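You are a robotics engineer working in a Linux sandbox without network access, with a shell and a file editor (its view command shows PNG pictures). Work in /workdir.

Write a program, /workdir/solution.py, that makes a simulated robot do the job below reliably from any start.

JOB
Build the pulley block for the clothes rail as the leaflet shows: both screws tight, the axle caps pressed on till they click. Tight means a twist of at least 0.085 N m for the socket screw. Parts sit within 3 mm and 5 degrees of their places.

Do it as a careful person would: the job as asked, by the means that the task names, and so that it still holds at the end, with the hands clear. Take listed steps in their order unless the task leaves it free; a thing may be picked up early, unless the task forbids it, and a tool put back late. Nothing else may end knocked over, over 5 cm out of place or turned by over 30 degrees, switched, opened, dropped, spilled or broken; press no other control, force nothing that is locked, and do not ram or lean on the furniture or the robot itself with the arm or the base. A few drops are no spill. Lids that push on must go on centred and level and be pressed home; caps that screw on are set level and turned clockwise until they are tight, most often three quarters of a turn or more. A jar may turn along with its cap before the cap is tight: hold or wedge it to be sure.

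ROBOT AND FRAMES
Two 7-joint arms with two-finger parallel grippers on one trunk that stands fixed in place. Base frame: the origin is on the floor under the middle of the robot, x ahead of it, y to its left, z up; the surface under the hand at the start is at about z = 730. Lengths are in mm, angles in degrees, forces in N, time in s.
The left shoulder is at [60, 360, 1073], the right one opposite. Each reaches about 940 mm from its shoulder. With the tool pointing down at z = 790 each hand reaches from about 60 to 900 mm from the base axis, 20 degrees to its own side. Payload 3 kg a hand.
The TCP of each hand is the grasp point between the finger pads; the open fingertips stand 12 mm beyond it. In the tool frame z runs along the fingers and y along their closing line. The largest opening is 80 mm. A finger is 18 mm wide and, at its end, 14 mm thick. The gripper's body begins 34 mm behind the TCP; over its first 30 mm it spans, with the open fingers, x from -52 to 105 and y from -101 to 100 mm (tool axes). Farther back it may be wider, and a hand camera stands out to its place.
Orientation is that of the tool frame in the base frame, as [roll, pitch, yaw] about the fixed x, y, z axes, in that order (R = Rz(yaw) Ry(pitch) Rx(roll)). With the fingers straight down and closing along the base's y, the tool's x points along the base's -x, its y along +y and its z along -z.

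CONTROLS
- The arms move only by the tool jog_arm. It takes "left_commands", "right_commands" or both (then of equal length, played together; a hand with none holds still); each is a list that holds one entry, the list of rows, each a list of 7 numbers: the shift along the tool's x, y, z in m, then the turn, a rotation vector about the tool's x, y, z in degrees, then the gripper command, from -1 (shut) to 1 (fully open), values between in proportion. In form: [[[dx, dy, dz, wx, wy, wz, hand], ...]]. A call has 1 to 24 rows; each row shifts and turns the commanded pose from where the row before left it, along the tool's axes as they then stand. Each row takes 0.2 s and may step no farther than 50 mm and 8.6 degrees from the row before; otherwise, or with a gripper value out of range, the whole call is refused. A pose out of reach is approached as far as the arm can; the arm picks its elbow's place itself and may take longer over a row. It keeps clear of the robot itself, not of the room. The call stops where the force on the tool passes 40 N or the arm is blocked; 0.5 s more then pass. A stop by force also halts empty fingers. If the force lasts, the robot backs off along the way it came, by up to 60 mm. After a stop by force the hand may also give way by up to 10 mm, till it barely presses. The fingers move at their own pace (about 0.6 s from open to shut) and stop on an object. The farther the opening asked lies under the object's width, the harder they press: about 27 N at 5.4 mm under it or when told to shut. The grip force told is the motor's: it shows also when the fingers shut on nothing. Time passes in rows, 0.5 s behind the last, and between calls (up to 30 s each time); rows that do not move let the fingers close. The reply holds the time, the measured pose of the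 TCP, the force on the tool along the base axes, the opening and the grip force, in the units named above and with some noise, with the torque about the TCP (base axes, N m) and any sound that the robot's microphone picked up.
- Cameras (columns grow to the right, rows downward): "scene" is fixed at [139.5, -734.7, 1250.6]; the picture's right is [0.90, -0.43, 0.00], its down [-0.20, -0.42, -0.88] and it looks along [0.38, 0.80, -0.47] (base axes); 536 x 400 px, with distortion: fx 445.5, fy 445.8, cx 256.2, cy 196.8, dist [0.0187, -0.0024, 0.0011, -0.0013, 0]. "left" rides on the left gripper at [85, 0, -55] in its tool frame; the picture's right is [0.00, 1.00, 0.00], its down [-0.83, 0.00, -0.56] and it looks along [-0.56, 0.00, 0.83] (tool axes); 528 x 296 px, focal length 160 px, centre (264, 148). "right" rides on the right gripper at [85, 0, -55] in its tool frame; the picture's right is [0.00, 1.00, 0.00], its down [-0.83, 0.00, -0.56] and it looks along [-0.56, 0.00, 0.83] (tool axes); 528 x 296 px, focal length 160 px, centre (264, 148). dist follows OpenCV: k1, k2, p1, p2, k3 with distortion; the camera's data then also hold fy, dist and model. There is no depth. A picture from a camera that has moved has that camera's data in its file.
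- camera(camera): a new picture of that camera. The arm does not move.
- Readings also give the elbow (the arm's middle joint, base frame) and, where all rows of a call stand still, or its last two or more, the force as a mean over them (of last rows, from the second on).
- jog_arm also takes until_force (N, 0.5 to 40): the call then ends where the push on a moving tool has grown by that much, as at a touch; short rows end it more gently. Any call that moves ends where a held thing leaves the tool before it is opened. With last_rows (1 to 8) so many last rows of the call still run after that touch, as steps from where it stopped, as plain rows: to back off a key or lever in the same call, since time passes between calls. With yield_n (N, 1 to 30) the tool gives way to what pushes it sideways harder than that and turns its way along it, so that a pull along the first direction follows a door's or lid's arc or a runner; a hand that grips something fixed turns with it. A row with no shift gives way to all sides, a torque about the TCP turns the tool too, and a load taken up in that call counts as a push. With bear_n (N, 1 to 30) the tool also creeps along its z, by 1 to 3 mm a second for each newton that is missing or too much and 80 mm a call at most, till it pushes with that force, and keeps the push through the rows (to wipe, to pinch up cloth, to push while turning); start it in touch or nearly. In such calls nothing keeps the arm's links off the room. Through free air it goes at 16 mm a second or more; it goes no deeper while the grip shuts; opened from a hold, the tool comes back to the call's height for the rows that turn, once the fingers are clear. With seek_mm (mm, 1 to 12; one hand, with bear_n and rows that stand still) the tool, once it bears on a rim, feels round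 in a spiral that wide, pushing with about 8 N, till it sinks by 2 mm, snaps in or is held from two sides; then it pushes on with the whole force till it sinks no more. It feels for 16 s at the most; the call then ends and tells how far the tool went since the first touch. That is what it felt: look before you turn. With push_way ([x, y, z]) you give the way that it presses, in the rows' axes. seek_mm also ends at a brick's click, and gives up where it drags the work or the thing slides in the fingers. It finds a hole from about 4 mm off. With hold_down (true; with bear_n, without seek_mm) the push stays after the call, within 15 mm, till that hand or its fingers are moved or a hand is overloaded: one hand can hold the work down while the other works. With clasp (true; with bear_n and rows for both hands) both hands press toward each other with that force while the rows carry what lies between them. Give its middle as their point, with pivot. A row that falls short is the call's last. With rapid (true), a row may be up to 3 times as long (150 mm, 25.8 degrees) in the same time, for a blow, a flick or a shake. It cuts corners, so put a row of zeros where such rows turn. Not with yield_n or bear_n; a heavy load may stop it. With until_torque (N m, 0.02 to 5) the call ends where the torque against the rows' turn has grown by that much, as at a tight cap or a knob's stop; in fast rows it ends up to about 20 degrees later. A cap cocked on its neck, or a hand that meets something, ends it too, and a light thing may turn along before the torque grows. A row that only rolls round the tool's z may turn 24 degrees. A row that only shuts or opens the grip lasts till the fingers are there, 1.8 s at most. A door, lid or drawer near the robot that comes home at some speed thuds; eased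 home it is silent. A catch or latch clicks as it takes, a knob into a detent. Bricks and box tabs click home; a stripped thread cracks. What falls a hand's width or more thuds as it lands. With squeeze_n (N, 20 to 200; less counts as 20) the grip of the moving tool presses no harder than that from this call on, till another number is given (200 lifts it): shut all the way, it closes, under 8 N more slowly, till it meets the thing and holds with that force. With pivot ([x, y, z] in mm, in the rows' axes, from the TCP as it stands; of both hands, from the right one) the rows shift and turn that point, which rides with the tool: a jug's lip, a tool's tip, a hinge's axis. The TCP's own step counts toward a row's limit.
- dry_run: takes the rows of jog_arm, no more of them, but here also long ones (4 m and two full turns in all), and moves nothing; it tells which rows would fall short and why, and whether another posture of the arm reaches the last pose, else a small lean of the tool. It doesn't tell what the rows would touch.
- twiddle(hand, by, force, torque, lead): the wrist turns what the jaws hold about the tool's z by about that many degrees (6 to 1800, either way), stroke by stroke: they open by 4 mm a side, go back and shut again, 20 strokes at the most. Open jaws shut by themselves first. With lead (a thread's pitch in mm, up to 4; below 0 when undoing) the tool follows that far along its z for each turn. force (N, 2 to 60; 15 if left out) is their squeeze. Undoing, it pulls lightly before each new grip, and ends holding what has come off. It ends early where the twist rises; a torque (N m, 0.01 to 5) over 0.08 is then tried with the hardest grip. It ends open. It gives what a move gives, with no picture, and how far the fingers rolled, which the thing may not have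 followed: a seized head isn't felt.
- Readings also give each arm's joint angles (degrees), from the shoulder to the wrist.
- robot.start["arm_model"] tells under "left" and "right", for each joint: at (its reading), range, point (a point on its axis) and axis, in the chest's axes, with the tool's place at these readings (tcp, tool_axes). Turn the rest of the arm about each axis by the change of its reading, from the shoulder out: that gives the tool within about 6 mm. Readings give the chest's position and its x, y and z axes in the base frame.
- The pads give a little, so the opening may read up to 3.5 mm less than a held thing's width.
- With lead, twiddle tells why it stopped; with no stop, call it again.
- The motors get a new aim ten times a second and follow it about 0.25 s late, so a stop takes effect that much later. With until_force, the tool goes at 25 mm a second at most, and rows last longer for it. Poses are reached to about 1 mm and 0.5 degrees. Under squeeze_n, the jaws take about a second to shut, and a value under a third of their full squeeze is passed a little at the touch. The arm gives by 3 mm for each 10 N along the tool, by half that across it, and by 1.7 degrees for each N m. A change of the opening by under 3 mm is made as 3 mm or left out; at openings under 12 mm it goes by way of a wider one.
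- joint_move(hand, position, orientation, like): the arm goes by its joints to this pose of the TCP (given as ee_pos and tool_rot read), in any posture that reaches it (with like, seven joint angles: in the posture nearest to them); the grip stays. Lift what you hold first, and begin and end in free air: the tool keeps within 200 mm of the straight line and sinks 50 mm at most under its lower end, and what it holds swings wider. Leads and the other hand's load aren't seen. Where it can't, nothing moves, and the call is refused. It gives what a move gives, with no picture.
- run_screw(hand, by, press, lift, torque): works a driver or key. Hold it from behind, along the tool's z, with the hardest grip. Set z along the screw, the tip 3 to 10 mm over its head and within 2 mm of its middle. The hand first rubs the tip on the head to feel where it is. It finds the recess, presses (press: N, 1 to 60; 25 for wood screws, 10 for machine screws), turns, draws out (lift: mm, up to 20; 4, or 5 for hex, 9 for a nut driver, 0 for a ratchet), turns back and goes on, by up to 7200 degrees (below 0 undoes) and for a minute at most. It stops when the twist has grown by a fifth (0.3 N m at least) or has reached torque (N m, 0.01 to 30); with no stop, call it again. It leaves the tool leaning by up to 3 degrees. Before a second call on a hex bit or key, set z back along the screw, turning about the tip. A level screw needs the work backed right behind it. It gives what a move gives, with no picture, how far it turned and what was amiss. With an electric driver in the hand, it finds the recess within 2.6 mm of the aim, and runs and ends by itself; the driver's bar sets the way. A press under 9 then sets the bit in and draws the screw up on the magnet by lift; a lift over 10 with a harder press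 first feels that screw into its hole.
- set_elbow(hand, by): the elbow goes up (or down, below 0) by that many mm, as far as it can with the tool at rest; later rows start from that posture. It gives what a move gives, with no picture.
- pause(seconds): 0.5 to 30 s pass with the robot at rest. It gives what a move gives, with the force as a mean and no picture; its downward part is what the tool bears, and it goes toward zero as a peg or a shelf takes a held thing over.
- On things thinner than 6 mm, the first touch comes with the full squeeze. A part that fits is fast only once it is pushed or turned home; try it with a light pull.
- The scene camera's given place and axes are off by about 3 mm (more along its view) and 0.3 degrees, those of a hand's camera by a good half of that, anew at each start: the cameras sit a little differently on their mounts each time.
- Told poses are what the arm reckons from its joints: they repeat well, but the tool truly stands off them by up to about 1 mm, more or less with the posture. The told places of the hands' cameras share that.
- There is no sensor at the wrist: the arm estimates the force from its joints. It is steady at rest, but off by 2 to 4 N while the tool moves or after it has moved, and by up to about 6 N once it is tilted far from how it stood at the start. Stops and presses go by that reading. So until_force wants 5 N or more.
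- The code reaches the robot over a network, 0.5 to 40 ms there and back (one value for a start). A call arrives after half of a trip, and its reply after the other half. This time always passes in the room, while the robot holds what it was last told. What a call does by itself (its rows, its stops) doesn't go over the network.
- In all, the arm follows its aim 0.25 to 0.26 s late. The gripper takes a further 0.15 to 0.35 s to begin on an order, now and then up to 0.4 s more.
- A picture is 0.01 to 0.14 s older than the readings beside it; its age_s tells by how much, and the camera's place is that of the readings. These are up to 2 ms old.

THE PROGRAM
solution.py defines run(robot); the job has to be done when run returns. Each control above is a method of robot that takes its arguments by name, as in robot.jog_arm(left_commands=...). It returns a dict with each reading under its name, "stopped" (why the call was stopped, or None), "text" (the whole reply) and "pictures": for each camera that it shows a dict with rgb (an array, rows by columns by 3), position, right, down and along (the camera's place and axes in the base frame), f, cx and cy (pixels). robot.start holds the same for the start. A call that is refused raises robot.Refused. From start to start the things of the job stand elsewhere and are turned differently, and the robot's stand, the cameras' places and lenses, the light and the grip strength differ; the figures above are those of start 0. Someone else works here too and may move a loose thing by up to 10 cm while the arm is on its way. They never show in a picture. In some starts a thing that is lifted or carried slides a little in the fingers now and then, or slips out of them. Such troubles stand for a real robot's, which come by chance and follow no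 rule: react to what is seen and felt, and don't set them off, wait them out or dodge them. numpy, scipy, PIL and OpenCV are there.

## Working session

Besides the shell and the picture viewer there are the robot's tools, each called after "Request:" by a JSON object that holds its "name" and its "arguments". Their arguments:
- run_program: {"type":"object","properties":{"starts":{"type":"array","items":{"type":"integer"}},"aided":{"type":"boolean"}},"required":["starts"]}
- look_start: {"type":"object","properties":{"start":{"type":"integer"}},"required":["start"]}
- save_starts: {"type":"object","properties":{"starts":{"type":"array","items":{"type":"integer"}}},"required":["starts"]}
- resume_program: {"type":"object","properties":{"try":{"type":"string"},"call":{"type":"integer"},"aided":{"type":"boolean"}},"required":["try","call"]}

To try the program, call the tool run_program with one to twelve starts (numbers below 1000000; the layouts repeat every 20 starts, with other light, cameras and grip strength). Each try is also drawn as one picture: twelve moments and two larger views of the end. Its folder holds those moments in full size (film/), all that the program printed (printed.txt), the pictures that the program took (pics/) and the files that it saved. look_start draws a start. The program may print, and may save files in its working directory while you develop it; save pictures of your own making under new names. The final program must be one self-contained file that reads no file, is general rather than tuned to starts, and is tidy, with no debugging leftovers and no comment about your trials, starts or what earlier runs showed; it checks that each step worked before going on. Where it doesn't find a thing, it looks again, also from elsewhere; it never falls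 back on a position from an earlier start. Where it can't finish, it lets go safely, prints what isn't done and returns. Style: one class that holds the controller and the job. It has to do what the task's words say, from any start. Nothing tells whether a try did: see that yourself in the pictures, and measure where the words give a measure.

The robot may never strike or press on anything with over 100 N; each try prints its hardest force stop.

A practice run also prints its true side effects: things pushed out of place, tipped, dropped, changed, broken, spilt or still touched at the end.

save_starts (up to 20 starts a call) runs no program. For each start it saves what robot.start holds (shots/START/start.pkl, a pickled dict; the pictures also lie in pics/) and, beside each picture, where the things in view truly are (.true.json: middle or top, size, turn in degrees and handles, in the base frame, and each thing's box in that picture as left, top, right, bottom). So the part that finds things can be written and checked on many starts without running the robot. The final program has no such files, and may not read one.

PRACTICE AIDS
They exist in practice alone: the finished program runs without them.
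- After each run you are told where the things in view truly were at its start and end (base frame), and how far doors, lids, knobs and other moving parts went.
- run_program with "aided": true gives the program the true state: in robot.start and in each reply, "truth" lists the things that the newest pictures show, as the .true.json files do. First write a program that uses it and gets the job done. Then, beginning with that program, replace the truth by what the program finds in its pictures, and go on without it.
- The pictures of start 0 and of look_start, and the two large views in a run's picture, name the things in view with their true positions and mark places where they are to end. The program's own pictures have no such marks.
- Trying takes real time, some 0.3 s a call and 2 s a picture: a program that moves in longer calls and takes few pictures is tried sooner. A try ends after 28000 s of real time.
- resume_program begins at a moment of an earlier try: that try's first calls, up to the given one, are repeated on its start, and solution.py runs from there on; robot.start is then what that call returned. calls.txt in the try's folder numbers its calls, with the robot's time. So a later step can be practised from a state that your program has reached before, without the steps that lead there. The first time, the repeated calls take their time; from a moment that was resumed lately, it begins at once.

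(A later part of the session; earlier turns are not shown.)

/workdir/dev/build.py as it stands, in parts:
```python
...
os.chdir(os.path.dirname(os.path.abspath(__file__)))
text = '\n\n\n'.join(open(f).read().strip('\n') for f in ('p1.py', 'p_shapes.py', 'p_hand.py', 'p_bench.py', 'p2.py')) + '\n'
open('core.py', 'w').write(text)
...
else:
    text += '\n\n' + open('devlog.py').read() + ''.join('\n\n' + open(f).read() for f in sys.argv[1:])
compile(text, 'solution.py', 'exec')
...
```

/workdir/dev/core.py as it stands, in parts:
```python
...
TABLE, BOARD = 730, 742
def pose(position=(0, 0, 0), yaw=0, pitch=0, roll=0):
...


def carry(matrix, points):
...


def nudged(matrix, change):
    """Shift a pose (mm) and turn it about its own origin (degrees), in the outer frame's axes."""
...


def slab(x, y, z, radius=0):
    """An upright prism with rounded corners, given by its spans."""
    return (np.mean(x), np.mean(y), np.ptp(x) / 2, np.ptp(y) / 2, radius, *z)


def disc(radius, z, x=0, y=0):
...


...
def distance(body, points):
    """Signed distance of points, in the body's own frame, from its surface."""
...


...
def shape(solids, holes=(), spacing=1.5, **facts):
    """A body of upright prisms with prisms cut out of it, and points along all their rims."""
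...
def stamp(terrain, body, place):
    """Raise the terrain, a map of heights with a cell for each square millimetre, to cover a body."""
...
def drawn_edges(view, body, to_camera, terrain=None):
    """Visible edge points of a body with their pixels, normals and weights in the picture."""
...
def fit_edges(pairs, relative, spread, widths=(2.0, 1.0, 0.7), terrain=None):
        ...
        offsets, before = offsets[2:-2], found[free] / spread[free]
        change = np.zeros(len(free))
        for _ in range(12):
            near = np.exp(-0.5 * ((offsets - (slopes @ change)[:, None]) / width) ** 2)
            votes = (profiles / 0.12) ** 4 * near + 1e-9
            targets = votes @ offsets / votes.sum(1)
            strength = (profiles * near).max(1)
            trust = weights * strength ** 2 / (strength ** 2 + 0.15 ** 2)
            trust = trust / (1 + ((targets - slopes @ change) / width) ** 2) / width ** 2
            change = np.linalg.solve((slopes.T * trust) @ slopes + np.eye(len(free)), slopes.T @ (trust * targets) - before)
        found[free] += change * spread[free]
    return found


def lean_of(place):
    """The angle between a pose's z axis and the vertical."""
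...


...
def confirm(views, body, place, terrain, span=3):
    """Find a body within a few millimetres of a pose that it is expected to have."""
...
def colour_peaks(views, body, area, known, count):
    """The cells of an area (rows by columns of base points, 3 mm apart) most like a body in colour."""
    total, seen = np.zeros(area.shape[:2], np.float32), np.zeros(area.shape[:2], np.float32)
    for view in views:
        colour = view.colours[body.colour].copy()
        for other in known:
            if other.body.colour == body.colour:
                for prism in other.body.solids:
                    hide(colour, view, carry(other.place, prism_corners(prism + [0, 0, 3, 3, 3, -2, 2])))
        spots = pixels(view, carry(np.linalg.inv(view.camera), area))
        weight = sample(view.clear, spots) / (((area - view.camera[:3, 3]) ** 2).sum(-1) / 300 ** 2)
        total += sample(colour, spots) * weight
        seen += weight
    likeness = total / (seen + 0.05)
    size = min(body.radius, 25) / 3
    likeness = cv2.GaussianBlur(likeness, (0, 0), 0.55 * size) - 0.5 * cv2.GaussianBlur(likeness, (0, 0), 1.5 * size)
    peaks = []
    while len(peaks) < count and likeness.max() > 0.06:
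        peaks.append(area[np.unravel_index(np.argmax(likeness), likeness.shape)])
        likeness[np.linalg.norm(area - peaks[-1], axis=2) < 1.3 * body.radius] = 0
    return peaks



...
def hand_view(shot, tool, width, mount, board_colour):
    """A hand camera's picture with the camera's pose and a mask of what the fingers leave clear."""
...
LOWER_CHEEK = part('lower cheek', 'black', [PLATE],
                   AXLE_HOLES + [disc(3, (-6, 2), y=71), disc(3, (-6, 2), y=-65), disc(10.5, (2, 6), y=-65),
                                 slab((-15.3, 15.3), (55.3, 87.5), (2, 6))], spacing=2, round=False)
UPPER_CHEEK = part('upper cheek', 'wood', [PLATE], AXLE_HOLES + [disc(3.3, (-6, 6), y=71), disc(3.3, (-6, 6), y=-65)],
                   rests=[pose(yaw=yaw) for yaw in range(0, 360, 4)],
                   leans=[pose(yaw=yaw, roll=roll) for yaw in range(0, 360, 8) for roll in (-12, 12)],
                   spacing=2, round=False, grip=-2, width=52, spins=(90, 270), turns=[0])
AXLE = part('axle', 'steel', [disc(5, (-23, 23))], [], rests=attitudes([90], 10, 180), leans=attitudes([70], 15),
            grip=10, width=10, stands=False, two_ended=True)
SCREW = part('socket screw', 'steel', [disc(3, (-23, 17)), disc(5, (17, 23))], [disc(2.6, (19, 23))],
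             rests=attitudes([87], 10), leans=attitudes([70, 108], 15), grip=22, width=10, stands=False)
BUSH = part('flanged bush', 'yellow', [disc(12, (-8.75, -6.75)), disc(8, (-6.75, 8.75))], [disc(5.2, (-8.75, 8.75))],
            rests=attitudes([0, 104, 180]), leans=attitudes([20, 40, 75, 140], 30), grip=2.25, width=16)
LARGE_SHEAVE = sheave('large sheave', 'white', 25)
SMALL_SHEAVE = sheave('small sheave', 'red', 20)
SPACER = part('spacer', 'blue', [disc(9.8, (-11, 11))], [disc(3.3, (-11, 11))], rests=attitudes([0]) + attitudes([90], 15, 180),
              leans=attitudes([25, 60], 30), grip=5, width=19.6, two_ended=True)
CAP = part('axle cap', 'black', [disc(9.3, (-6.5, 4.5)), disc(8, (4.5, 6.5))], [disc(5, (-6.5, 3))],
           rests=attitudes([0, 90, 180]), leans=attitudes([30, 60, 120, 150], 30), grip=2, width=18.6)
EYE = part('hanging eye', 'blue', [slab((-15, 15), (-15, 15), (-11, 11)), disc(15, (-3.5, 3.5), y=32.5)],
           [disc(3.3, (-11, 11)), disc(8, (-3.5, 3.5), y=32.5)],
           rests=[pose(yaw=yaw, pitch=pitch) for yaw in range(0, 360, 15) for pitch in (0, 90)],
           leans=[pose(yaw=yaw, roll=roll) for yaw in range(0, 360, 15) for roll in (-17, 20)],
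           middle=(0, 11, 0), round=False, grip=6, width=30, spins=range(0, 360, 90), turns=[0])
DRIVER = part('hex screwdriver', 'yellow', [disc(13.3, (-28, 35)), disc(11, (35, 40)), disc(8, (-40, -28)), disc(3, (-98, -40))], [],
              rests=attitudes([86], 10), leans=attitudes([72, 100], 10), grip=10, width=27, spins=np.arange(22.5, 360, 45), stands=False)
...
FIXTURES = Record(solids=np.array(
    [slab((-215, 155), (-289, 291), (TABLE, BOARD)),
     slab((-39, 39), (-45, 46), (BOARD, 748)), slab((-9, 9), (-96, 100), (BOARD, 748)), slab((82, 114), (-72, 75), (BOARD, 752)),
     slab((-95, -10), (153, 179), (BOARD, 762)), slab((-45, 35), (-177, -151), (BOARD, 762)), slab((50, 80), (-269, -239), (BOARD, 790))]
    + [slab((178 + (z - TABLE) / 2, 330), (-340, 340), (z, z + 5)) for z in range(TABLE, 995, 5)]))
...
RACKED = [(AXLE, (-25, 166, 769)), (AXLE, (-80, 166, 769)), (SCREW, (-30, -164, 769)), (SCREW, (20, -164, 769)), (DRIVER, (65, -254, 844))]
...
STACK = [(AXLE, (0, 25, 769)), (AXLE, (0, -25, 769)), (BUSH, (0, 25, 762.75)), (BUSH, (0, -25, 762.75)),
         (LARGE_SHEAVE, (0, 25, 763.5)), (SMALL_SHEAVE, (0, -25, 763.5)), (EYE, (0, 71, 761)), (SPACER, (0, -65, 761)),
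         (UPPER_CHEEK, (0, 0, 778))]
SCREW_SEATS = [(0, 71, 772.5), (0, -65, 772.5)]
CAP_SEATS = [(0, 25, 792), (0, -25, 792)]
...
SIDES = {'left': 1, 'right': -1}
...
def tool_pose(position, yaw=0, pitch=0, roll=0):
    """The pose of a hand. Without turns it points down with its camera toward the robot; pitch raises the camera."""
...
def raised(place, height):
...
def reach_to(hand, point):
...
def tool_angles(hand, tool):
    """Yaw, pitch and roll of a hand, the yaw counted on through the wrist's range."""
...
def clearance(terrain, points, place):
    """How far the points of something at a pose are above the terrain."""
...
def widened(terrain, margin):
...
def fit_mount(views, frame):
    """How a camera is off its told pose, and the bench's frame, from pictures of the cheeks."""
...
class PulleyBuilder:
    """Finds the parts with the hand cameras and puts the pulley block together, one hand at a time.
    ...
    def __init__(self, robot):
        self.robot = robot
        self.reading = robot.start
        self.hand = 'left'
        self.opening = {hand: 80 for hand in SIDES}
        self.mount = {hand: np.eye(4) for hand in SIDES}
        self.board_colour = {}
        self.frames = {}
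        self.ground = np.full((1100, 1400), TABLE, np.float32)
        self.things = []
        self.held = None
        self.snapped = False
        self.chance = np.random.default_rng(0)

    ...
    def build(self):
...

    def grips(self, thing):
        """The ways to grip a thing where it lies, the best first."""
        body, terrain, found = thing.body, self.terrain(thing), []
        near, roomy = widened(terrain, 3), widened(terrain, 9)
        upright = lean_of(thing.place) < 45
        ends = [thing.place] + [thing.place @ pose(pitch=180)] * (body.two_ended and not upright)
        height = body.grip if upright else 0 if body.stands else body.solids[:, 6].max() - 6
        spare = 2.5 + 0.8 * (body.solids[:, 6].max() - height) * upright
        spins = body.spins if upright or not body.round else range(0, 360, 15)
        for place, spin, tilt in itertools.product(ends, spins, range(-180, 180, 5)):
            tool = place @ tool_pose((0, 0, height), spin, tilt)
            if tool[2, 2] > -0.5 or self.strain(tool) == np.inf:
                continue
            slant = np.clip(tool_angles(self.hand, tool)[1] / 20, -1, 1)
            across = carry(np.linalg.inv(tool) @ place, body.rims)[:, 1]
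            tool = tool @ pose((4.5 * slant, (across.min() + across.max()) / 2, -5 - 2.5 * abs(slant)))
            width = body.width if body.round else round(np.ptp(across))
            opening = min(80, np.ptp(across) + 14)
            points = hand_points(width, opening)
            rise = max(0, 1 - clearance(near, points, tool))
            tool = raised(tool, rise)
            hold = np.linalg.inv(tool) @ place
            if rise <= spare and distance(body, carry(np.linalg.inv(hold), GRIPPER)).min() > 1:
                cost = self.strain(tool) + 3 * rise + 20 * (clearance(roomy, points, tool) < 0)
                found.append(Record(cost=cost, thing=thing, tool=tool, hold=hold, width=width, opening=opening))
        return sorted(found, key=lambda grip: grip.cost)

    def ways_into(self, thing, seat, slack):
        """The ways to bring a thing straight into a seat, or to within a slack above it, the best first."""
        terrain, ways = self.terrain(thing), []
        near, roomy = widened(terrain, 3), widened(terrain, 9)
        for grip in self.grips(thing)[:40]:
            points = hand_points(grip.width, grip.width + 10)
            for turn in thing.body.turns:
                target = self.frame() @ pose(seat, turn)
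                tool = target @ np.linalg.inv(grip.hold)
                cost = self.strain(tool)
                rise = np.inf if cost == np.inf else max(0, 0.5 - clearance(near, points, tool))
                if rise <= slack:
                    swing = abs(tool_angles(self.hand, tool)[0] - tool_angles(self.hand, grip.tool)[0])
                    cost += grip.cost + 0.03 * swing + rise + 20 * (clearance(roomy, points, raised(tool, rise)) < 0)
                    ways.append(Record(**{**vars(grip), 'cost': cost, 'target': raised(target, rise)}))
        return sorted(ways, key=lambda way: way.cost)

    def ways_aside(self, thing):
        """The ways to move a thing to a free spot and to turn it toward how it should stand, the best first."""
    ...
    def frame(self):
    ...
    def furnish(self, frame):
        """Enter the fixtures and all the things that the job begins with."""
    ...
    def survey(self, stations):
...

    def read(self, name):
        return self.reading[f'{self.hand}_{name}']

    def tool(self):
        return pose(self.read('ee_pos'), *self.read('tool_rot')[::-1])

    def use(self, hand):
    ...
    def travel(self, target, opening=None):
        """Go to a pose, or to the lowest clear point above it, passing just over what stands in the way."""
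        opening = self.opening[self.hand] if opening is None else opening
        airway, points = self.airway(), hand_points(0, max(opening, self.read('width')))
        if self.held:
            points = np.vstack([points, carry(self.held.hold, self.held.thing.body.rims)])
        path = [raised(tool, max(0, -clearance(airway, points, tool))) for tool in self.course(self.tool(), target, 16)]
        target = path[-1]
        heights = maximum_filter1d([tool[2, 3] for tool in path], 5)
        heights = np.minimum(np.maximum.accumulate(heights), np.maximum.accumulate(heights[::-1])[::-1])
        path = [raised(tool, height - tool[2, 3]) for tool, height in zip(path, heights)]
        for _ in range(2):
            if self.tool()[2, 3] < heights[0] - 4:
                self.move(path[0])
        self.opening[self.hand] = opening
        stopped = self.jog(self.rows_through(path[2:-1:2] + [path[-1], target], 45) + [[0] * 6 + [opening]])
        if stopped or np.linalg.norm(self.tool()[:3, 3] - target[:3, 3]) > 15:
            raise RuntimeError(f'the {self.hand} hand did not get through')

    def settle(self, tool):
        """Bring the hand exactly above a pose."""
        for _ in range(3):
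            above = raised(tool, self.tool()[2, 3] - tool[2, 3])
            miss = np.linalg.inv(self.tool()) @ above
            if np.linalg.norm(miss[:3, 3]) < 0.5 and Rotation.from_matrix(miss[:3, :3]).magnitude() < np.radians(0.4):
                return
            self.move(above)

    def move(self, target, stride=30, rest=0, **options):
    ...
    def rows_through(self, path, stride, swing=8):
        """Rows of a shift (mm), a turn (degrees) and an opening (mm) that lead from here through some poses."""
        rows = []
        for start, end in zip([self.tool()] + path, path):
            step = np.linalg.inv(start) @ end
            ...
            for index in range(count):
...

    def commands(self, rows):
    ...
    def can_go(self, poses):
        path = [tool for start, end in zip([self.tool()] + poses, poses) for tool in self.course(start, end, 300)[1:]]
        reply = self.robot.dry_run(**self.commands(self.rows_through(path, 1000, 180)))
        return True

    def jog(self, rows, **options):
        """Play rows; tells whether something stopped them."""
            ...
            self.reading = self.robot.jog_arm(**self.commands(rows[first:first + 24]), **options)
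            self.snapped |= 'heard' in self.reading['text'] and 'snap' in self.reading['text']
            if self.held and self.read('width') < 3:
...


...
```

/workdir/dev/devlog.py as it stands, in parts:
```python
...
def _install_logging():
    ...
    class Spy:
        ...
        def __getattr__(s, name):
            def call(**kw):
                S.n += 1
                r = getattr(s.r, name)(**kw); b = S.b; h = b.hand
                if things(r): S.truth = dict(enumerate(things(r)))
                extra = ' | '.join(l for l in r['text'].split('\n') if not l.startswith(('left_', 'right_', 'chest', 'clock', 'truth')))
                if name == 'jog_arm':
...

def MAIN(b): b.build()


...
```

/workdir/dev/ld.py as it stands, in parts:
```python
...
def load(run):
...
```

```bash
cd /workdir/dev; python3 - <<'EOF'
import re
def sub(f,a,b,c=1):
    s=open(f).read(); assert s.count(a)>=1,(f,a); open(f,'w').write(s.replace(a,b) if c==0 else s.replace(a,b,c))
sub('p_shapes.py',"[disc(5, (-23, 23))], [], rests","[disc(5, (-22, 22)), disc(4, (-23, 23))], [], rests")
sub('p1.py',"/ width) ** 2) / width ** 2","/ width) ** 2) / width ** 2 * 0.2")
sub('p2.py',"""        self.opening = {hand: 80 for hand in SIDES}
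""","""        self.aim = {hand: self.tool(hand) for hand in SIDES}
        self.opening = {hand: 80 for hand in SIDES}
""")
sub('p2.py',"""    def read(self, name):
        return self.reading[f'{self.hand}_{name}']

    def tool(self):
        return pose(self.read('ee_pos'), *self.read('tool_rot')[::-1])
""","""    def read(self, name, hand=None):
        return self.reading[f'{hand or self.hand}_{name}']

    def tool(self, hand=None):
        return pose(self.read('ee_pos', hand), *self.read('tool_rot', hand)[::-1])
""")
sub('p2.py',"""        for _ in range(3):
            above = raised(tool, self.tool()[2, 3] - tool[2, 3])
            miss = np.linalg.inv(self.tool()) @ above
            if np.linalg.norm(miss[:3, 3]) < 0.5 and Rotation.from_matrix(miss[:3, :3]).magnitude() < np.radians(0.4):
                return
            self.move(above)
""","""        for _ in range(2):
            above = raised(tool, self.aim[self.hand][2, 3] - tool[2, 3])
            if np.linalg.norm(offset(self.aim[self.hand], above)) > 0.5:
                self.move(above)
""")
sub('p2.py',"zip([self.tool()] + path, path)","zip([self.aim[self.hand]] + path, path)")
sub('p2.py',"""            self.snapped |=""","""            self.follow_aim(rows[first:first + 24], exact=not self.reading['stopped'] and 'bear_n' not in options)
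            self.snapped |=""")
sub('p2.py',"""    def jog(self, rows, **options):""","""    def follow_aim(self, rows, exact):
        \"\"\"Keep track of the commanded pose. The arm scatters about it, so a reading only draws it part of the way.\"\"\"
        aim = self.aim[self.hand]
        for row in rows:
            aim = aim @ nudged(np.eye(4), row[:6])
        miss = offset(aim, self.tool())
        self.aim[self.hand] = nudged(aim, miss * (0.3 if exact and np.linalg.norm(miss) < 1.8 else 1))

    def jog(self, rows, **options):""")
sub('p1.py','''def slab(''','''def offset(start, end):
    """The change by which one pose is nudged into another."""
    turn = Rotation.from_matrix(end[:3, :3] @ start[:3, :3].T).as_rotvec(degrees=True)
    return np.r_[end[:3, 3] - start[:3, 3], turn]


def slab(''')
sub('p2.py',"""        reply = self.robot.dry_run(**self.commands(self.rows_through(path, 1000, 180)))
        return True
""","""        return 'every row is in reach' in self.robot.dry_run(**self.commands(self.rows_through(path, 1000, 180)))['text']
""")
sub('p2.py',"""        body, terrain, found = thing.body, self.terrain(thing), []
        near, roomy = widened(terrain, 3), widened(terrain, 9)
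""","""        body, found = thing.body, []
        near, roomy = self.surroundings(thing, thing.place)
""")
sub('p2.py',"""        terrain, ways = self.terrain(thing), []
        near, roomy = widened(terrain, 3), widened(terrain, 9)
""","""        near, roomy = self.surroundings(thing, self.frame() @ pose(seat))
        ways = []
""")
sub('p2.py',"""    def grips(self, thing):""","""    def surroundings(self, thing, place):
        \"\"\"What stands round a thing at a place, widened by the room that the hand needs and that it likes.\"\"\"
        terrain = self.terrain(thing)
        cover = np.zeros_like(terrain)
        stamp(cover, thing.body, place)
        terrain[cover > 0] = TABLE
        return widened(terrain, 3), widened(terrain, 9)

    def grips(self, thing):""")
sub('p1.py',"""    likeness = total / (seen + 0.05)
""","""    likeness = total / (seen + 0.05) * (area[..., 2] < 800)
""")
sub('devlog.py',"if not l.startswith(('left_', 'right_', 'chest', 'clock', 'truth')))","if not l.startswith(('left', 'right', 'chest', 'clock', 'truth')))")
sub('devlog.py',"                S.n += 1\n","                S.n += 1\n                if S.b.reading['clock'] > LIMIT: raise TimeoutError('dev limit')\n")
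sub('devlog.py',"def MAIN(b): b.build()","LIMIT = 900\nPulleyBuilder.ATTEMPTS = 4\ndef MAIN(b): b.build()")
EOF
python3 build.py
cat > rp.py <<'EOF'
from core import *
import pickle, time
from PIL import Image
np.set_printoptions(suppress=True, precision=1, linewidth=200)
BODY={b.name:b for b in (LOWER_CHEEK,UPPER_CHEEK,AXLE,SCREW,BUSH,LARGE_SHEAVE,SMALL_SHEAVE,SPACER,CAP,EYE,DRIVER)}
def pics(run): return {p['n']:{**p,'run':run} for p in pickle.load(open(f'/workdir/runs/{run}/pics.pkl','rb'))}
def view(p,mount=None,colour=None):
    import glob
    shot={k:np.array(v) if isinstance(v,list) else v for k,v in p['shot'].items()}
    shot['rgb']=np.array(Image.open(glob.glob(f"/workdir/runs/{p['run']}/pics/{p['n']:03d}_{p['hand']}.png")[0]).convert('RGB'))
    v=hand_view(shot,p['tool'],p['width'],p['mount'] if mount is None else mount,p['colour'] if colour is None else colour); v.rgb=shot['rgb']; v.tool=p['tool']; return v
def terrain(p,without=None):
    t=np.full((1100,1400),TABLE,np.float32); stamp(t,FIXTURES,p['frame'])
    for n,pl in p['things']:
        if pl is not None and not (without is not None and np.linalg.norm(pl[:3,3]-without[1][:3,3])<4 and n==without[0]): stamp(t,BODY[n],pl)
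    return t
def overlay(V,items,k=3,gamma=.7):
    im=cv2.resize(V.rgb,None,fx=k,fy=k,interpolation=cv2.INTER_CUBIC); im=(255*(im/255.)**gamma).astype(np.uint8)
    for body,T in items:
        e=drawn_edges(V,body,np.linalg.inv(V.camera)@T)
        for u in (e.spots+.5)*k-.5:
            if 0<=u[0]<im.shape[1] and 0<=u[1]<im.shape[0]: cv2.circle(im,tuple(np.round(u*16).astype(int)),10,(255,0,255),-1,cv2.LINE_AA,4)
    return im[::-1,::-1].copy()
EOF
cat > t1.py <<'EOF'
from rp import *
P=pics('013_start40')
for ns in ([5,7,9,11,13,15],[19,21,23,25,27,29]):
    m,F=fit_mount([view(P[n]) for n in ns],P[5]['frame']); print(m[:3,3],offset(np.eye(4),m)[3:]*10,F[:2,3])
for ns,home in (((31,33,36),(-25,166,769)),((47,49,52),(-80,166,769)),((55,57,60),(-80,166,769))):
    V=[view(P[n],m) for n in ns]; pl=F@pose(home); t=terrain(P[ns[0]],('axle',pl))
    for vs in (V[:2],V[2:],V):
        f=confirm(vs,AXLE,pl,t); print(len(vs),(f.place-pl)[:3,3],round(f.share,2),end=' | ')
    print()
EOF
python3 t1.py
cat > t_plan.py <<'EOF'
from rp import *
import re,sys,ast
def layouts():
    out={}
    for l in open('../layouts.txt'):
        if l.startswith('---'): k=int(l.split()[1]); out[k]=[]
        elif l.strip():
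            m=re.match(r'\s*([a-z ]+) (\[.*?\]) (\[.*?\]) (\S+) (\S+)',l); out[k].append((m[1],np.array(ast.literal_eval(m[2])),float(m[4]),float(m[5])))
    return out
class R:
    Refused=ValueError
    start={h+k:v for h in SIDES for k,v in (('_ee_pos',[400,300*SIDES[h],1000]),('_tool_rot',[180,0,180]),('_width',80))}
def world(L):
    b=PulleyBuilder(R()); b.attempt=0; c=[t for t in L if t[0]=='lower cheek'][0][1]; F=pose((c[0],c[1]-2,0)); b.frames={h:F for h in SIDES}; b.furnish(F)
    for n,c,yaw,tilt in L:
        th=next((t for t in b.things if t.body.name==n and t.place is None),None)
        if th:
            c=c.copy()
            if n=='hanging eye': c[:2]+=16.25*np.array([np.cos(np.radians(yaw)),np.sin(np.radians(yaw))])
            h=-th.body.solids[:,5].min()
            if tilt==0: c[2]=min((730+h,742+h),key=lambda z:abs(z-c[2]))
            th.place=pose(c,yaw+90,tilt if tilt in(90,180) else 0); th.near=c; th.tilt=tilt
    return b
if __name__=='__main__':
  for k,L in layouts().items():
    b=world(L); out=[]; t0=time.time()
    for body,seat in STACK+[(SCREW,s) for s in SCREW_SEATS]+[(CAP,s) for s in CAP_SEATS]+[(DRIVER,RACKED[-1][1])]:
        th=next(t for t in b.things if t.body is body and not t.fitted)
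        b.hand=min(SIDES,key=lambda h:reach_to(h,th.near))
        w=b.ways_into(th,seat,0) if lean_of(th.place)<5 else []; tag=''
        if not w: w=b.ways_aside(th); tag='ASIDE lean %.0f'%lean_of(w[0].target) if w else ''
        if not w: out.append(body.name+' NONE')
        elif w[0].cost>8 or tag: out.append('%s %s %s c%.0f %s>%s'%(body.name,b.hand[0],tag,w[0].cost,tool_angles(b.hand,w[0].tool).round()[:2],tool_angles(b.hand,w[0].target@np.linalg.inv(w[0].hold)).round()[:2]))
        th.place=b.frame()@pose(seat); th.fitted=True
    print(k,'%.0fs'%(time.time()-t0),'; '.join(out),flush=True)
EOF
python3 t_plan.py
```

```text
1181 lines
0 8s hanging eye l  c12 [-49. -10.]>[-90. -10.]; upper cheek r  c20 [90.  0.]>[90.  0.]; axle cap r  c11 [93. 10.]>[90. 10.]
1 8s upper cheek r  c20 [90.  0.]>[90.  0.]
2 9s hanging eye r ASIDE lean 0 c0 [65.  0.]>[173.   0.]; upper cheek r  c21 [90.  0.]>[90.  0.]
3 8s upper cheek l  c21 [-90.   0.]>[-90.   0.]; axle cap r  c11 [93. 10.]>[90. 10.]
4 8s large sheave l  c18 [-114.   15.]>[-90.  15.]; hanging eye r  c13 [214.   0.]>[90.  0.]; spacer l ASIDE lean 10 c21 [-90. -30.]>[67. 50.]; upper cheek r  c21 [90.  0.]>[90.  0.]
5 8s small sheave l  c14 [-138.   10.]>[-90.  10.]; upper cheek l  c21 [-90.   0.]>[-90.   0.]
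6 7s hanging eye l  c13 [-221.    0.]>[-90.   0.]; upper cheek r  c21 [90.  0.]>[90.  0.]
7 6s spacer r  c33 [112.  10.]>[90. 10.]; upper cheek r  c21 [90.  0.]>[90.  0.]
8 6s hanging eye r ASIDE lean 0 c0 [85.  0.]>[181.   0.]; upper cheek r  c21 [90.  0.]>[90.  0.]
9 6s hanging eye r ASIDE lean 0 c4 [38.  0.]>[157.   0.]; upper cheek r  c21 [90.  0.]>[90.  0.]; axle cap r ASIDE lean 95 c107 [-57.  50.]>[-24. -35.]
10 7s hanging eye r ASIDE lean 0 c1 [104.   0.]>[-25.   0.]; upper cheek r  c21 [90.  0.]>[90.  0.]
11 7s large sheave l  c11 [-82.  10.]>[-75.  10.]; upper cheek r  c21 [90.  0.]>[90.  0.]; axle cap l  c23 [ 9. -5.]>[ 0. -5.]
12 7s flanged bush l  c12 [-68.   0.]>[-75.   0.]; hanging eye r  c16 [-67.   0.]>[90.  0.]; upper cheek r  c21 [90.  0.]>[90.  0.]
13 7s upper cheek l  c21 [-90.   0.]>[-90.   0.]
14 7s upper cheek r  c20 [90.  0.]>[90.  0.]
15 7s hanging eye l  c9 [59.  0.]>[-90.   0.]; upper cheek r  c21 [90.  0.]>[90.  0.]
16 7s large sheave l  c15 [-39.   0.]>[-75.   0.]; spacer l ASIDE lean 10 c21 [-93. -30.]>[67. 50.]; upper cheek r  c21 [90.  0.]>[90.  0.]
17 7s large sheave l  c12 [-51.   0.]>[-75.   0.]; upper cheek r  c21 [90.  0.]>[90.  0.]
18 8s large sheave l  c15 [-29.   0.]>[-60.   0.]; hanging eye l ASIDE lean 0 c0 [-57.   0.]>[-167.    0.]; upper cheek l  c21 [-90.   0.]>[-90.   0.]
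19 8s hanging eye l  c8 [32.  0.]>[-90.   0.]; spacer l  c21 [-74.   0.]>[-90.   0.]; upper cheek l  c21 [-90.   0.]>[-90.   0.]; axle cap l  c22 [ 3. -5.]>[ 0. -5.]Traceback (most recent call last):
  File "/workdir/dev/t1.py", line 4, in <module>
    m,F=fit_mount([view(P[n]) for n in ns],P[5]['frame']); print(m[:3,3],offset(np.eye(4),m)[3:]*10,F[:2,3])
                   ~~~~^^^^^^
  File "/workdir/dev/rp.py", line 10, in view
    shot['rgb']=np.array(Image.open(glob.glob(f"/workdir/runs/{p['run']}/pics/{p['n']:03d}_{p['hand']}.png")[0]).convert('RGB'))
                                    ~~~~~~~~~~~~~~~~~~~~~~~~~~~~~~~~~~~~~~~~~~~~~~~~~~~~~~~~~~~~~~~~~~~~~~~~^^^
IndexError: list index out of range
```

```bash
cd /workdir/dev; ls ../runs/013_start40/pics/*.png | xargs -n1 basename | head -30 | tr '\n' ' '; sed -n '30,40p' ../runs/013_start40/calls.txt
```

```text
000_left.png 000_right.png 000_scene.png 003_right.png 006_right.png 008_right.png 010_right.png 013_right.png 015_right.png 018_right.png 023_left.png 025_left.png 028_left.png 030_left.png 033_left.png 035_left.png 038_left.png 040_left.png 044_left.png 055_left.png 057_left.png 060_left.png 063_left.png 067_left.png 069_left.png 073_left.png 087_left.png 089_left.png 092_left.png 095_left.png 30 57.6 s jog_arm
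31 57.7 s camera
32 60.7 s jog_arm
33 60.7 s camera
34 61.3 s dry_run
35 64.1 s jog_arm
36 64.1 s camera
37 66.3 s jog_arm
38 67.8 s jog_arm
39 68.6 s jog_arm
40 70.5 s jog_armxargs: basename: terminated by signal 13
```

```bash
cd /workdir/dev; python3 - <<'EOF'
s=open('rp.py').read()
s=s.replace("""def pics(run): return {p['n']:{**p,'run':run} for p in pickle.load(open(f'/workdir/runs/{run}/pics.pkl','rb'))}""",
"""def pics(run):
    import glob,os
    fs=sorted((f for f in glob.glob(f'/workdir/runs/{run}/pics/*.png') if not os.path.basename(f).startswith('000_')),key=lambda f:(int(os.path.basename(f).split('_')[0]),f))
    L=pickle.load(open(f'/workdir/runs/{run}/pics.pkl','rb'))
    if len(fs)!=len(L): print('pics mismatch',run,len(fs),len(L))
    return {p['n']:{**p,'run':run,'file':f} for p,f in zip(L,fs)}""")
s=s.replace("""glob.glob(f"/workdir/runs/{p['run']}/pics/{p['n']:03d}_{p['hand']}.png")[0]""","p['file']")
open('rp.py','w').write(s)
EOF
python3 t1.py
```

```text
[ 2.1 -0.7  4. ] [ 0.3 -0.4  0. ] [474.8  -1. ]
[-0.8  1.  -1.1] [ 1.6  0.4 -0.3] [476.3  -0.5]
2 [ 0.2 -0.4 -0.1] 0.6 | 1 [ 0.  -0.6 -0.1] 0.67 | 3 [ 0.1 -0.4 -0.1] 0.64 | 
2 [-0.1 -0.2 -0.2] 0.58 | 1 [ 0.2 -1.  -0. ] 0.69 | 3 [-0.  -0.3  0. ] 0.64 | 
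2 [ 0.  -0.2 -0. ] 0.63 | 1 [ 0.2 -0.5  0. ] 0.52 | 3 [ 0.1 -0.2  0.1] 0.61 | 
```

```bash
cd /workdir/dev; cat > mock.py <<'EOF'
"""Crude kinematic stand-in to exercise the job logic."""
import core,sys
from t_plan import *
class Mock:
    Refused=ValueError
    def __init__(s,L,slip=0,seed=0):
        w=world(L); s.F=w.frame(); s.ground=w.ground; s.obj=[Record(body=t.body,place=t.place.copy()) for t in w.things]
        s.T={h:tool_pose((480,250*SIDES[h],1000)) for h in SIDES}; s.w={h:80 for h in SIDES}; s.held=None; s.t=0; s.tw=0; s.rng=np.random.default_rng(seed); s.slip=slip; s.pics=0
        s.start=s.read(None)
    def read(s,stop,text=''):
        r=dict(stopped=stop,text=text,clock=s.t)
        for h in SIDES: r.update({h+'_ee_pos':s.T[h][:3,3],h+'_tool_rot':Rotation.from_matrix(s.T[h][:3,:3]).as_euler('xyz',degrees=True),h+'_width':s.w[h],h+'_moment':[0,0,s.tw]})
        return r
    def dry_run(s,**k): return dict(text='every row is in reach')
    def ter(s,o):
        t=s.ground.copy()
        for p in s.obj:
            if p is not o: stamp(t,p.body,p.place)
        return t
    def seat(s,o):
        for b,p in STACK+RACKED+[(SCREW,q) for q in SCREW_SEATS]+[(CAP,q) for q in CAP_SEATS]:
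            q=carry(s.F,p)
            if b is o.body and np.linalg.norm((q-o.place[:3,3])[:2])<2 and (lean_of(o.place)<5 or b.two_ended and lean_of(o.place)>175): return q
    def rest(s,o,rand=False):
        q=None if rand else s.seat(o)
        if q is not None: o.place=pose(q,np.degrees(np.arctan2(o.place[1,0],o.place[0,0]))); return
        if rand: a=o.body.rests[s.rng.integers(len(o.body.rests))]; o.place=nudged(a,[*(o.place[:3,3]+s.rng.normal(0,12,3)),0,0,0])
        else:
            z=o.place[:3,2]; l=min({round(lean_of(a)) for a in o.body.rests},key=lambda l:abs(l-lean_of(o.place)))
            o.place=pose(o.place[:3,3],np.degrees(np.arctan2(z[1],z[0]) if l%180 else np.arctan2(-o.place[0,1],o.place[1,1])),l)
        o.place=raised(o.place,-clearance(s.ter(o),o.body.rims,o.place))
    def jog_arm(s,until_force=None,bear_n=None,seek_mm=None,**k):
        (key,(rows,)),=k.items(); h=key.split('_')[0]; assert 1<=len(rows)<=24; s.t+=.5; text=''
        for r in rows:
            r=np.array(r); s.t+=.2; pure=not r[3:5].any()
            assert np.linalg.norm(r[:3])<=.05 and np.linalg.norm(r[3:6])<=(24.001 if pure else 8.6) and -1<=r[6]<=1,r
            s.T[h]=s.T[h]@nudged(np.eye(4),[*r[:3]*1000,*r[3:6]]); op=(r[6]+1)*40; T=s.T[h]
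            if s.held:
                o=s.held; o.place=T@o.hold; q=s.seat(o)
                if op>s.w[h]: s.held=None; s.w[h]=op; s.rest(o)
                elif until_force and q is not None and o.place[2,3]<q[2]: s.T[h]=raised(T,q[2]-o.place[2,3]); return s.read('force')
                elif not until_force and not bear_n and np.linalg.norm(r[:2])>.005 and s.rng.random()<s.slip:
                    s.held=None; s.w[h]=0; s.rest(o,True); print('   DROP',o.body.name,o.place[:3,3],round(lean_of(o.place))); return s.read('left')
                s.tw=s.tw+.02 if bear_n else 0
            else:
                ys=np.arange(-s.w[h]/2,s.w[h]/2,.25); P=np.array([[x,y,z] for x in (-4,0,4) for z in (3,7,11) for y in ys]); new=op
                if op<s.w[h]:
                  for o in s.obj:
                    ins=distance(o.body,carry(np.linalg.inv(o.place)@T,P))<0
                    if ins.any():
                        new=np.ptp(P[ins,1]); 
                        if not (o.body is SCREW and T[2,3]<798.6 and s.seat(o) is not None and s.seat(o)[2]>770): s.held=o; o.hold=np.linalg.inv(T)@o.place
                s.w[h]=new
                if until_force and until_force>15: return s.read('force','heard: snap')
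        return s.read(None)
def attach(m):
    def near(body,p,span):
        c=[o for o in m.obj if o.body is body and np.linalg.norm((carry(o.place,body.middle)-p)[:2])<span]
        return c[0] if c else None
    def F(body,place,ok): return Record(body=body,place=place.copy(),share=.7*ok,merit=6*ok,seat=None,level=True)
    def confirm(views,body,place,terrain,span=3):
        o=near(body,carry(place,body.middle),4); ok=o is not None and abs(lean_of(o.place)-lean_of(place))<6 and abs(o.place[2,3]-place[2,3])<7
        return F(body,nudged(place,[*(o.place-place)[:3,3],0,0,0]) if ok else place,ok)
    def recognise(views,body,p,terrain,span):
        o=near(body,p,span*1.3); return F(body,o.place if o else pose(p),o is not None)
    core.confirm,core.recognise=confirm,recognise
    class B(PulleyBuilder):
        def picture(s): m.pics+=1
        def find_bench(s): s.frames={h:m.F for h in SIDES}; s.furnish(m.F)
        def calibrate(s): return s.survey(s.SURVEY)
        def candidates(s,views,body,count):
            return [F(body,o.place,1) for o in m.obj if o.body is body and all(t.place is None or np.linalg.norm(t.place[:3,3]-o.place[:3,3])>12 for t in s.things if t.body is body)]
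    return B(m)
if __name__=='__main__':
    Ls=layouts(); slip=float(sys.argv[1])
    for k in map(int,sys.argv[2:]):
        m=Mock(Ls[k%20],slip,k); t=time.time(); print('==',k); attach(m).build(); print('   robot %.0fs pics %d cpu %.0f'%(m.t,m.pics,time.time()-t),flush=True)
EOF
python3 mock.py 0 0 2 4 9 2>&1 | tail -30
```

```text
Trying to fit the large sheave: the fingers closed to 38 mm on the large sheave
Trying to fit the large sheave: the fingers closed to 38 mm on the large sheave
Not done: fit the large sheave; fit the small sheave; fit the hanging eye; fit the spacer; fit the upper cheek; insert a screw; run a screw in; insert a screw; run a screw in; tighten a screw; tighten a screw; put the screwdriver back; set an axle cap on; press an axle cap home; set an axle cap on; press an axle cap home
   robot 226s pics 52 cpu 10
== 4
Trying to fit the small sheave: the fingers closed to 28 mm on the small sheave
Trying to fit the small sheave: the fingers closed to 28 mm on the small sheave
Trying to fit the small sheave: the fingers closed to 28 mm on the small sheave
Trying to fit the small sheave: the fingers closed to 28 mm on the small sheave
Trying to fit the small sheave: the fingers closed to 28 mm on the small sheave
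Trying to fit the small sheave: the fingers closed to 28 mm on the small sheave
Trying to fit the small sheave: the fingers closed to 28 mm on the small sheave
Trying to fit the small sheave: the fingers closed to 28 mm on the small sheave
Trying to fit the small sheave: the fingers closed to 28 mm on the small sheave
Trying to fit the small sheave: the fingers closed to 28 mm on the small sheave
Not done: fit the small sheave; fit the hanging eye; fit the spacer; fit the upper cheek; insert a screw; run a screw in; insert a screw; run a screw in; tighten a screw; tighten a screw; put the screwdriver back; set an axle cap on; press an axle cap home; set an axle cap on; press an axle cap home
   robot 259s pics 56 cpu 10
== 9
Trying to fit the large sheave: the fingers closed to 38 mm on the large sheave
Trying to fit the large sheave: the fingers closed to 38 mm on the large sheave
Trying to fit the large sheave: the fingers closed to 38 mm on the large sheave
Trying to fit the large sheave: the fingers closed to 38 mm on the large sheave
Trying to fit the large sheave: the fingers closed to 38 mm on the large sheave
Trying to fit the large sheave: the fingers closed to 38 mm on the large sheave
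Trying to fit the large sheave: the fingers closed to 38 mm on the large sheave
Trying to fit the large sheave: the fingers closed to 38 mm on the large sheave
Trying to fit the large sheave: the fingers closed to 38 mm on the large sheave
Trying to fit the large sheave: the fingers closed to 38 mm on the large sheave
Not done: fit the large sheave; fit the small sheave; fit the hanging eye; fit the spacer; fit the upper cheek; insert a screw; run a screw in; insert a screw; run a screw in; tighten a screw; tighten a screw; put the screwdriver back; set an axle cap on; press an axle cap home; set an axle cap on; press an axle cap home
   robot 237s pics 52 cpu 9
```

```bash
cd /workdir/dev; sed -i 's/for z in (3,7,11)/for z in range(-4,12)/' mock.py; python3 mock.py 0 0 2 4 9 2>&1 | cut -c1-200 | uniq -c | tail -30
```

```text
      1 == 0
      1 The pulley block is built.
      1    robot 460s pics 62 cpu 13
      1 == 2
      1 The pulley block is built.
      1    robot 487s pics 65 cpu 13
      1 == 4
      1 The pulley block is built.
      1    robot 508s pics 65 cpu 16
      1 == 9
      1 The pulley block is built.
      1    robot 518s pics 71 cpu 16
```

```bash
cd /workdir/dev; python3 build.py
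```

```text
1181 lines
```

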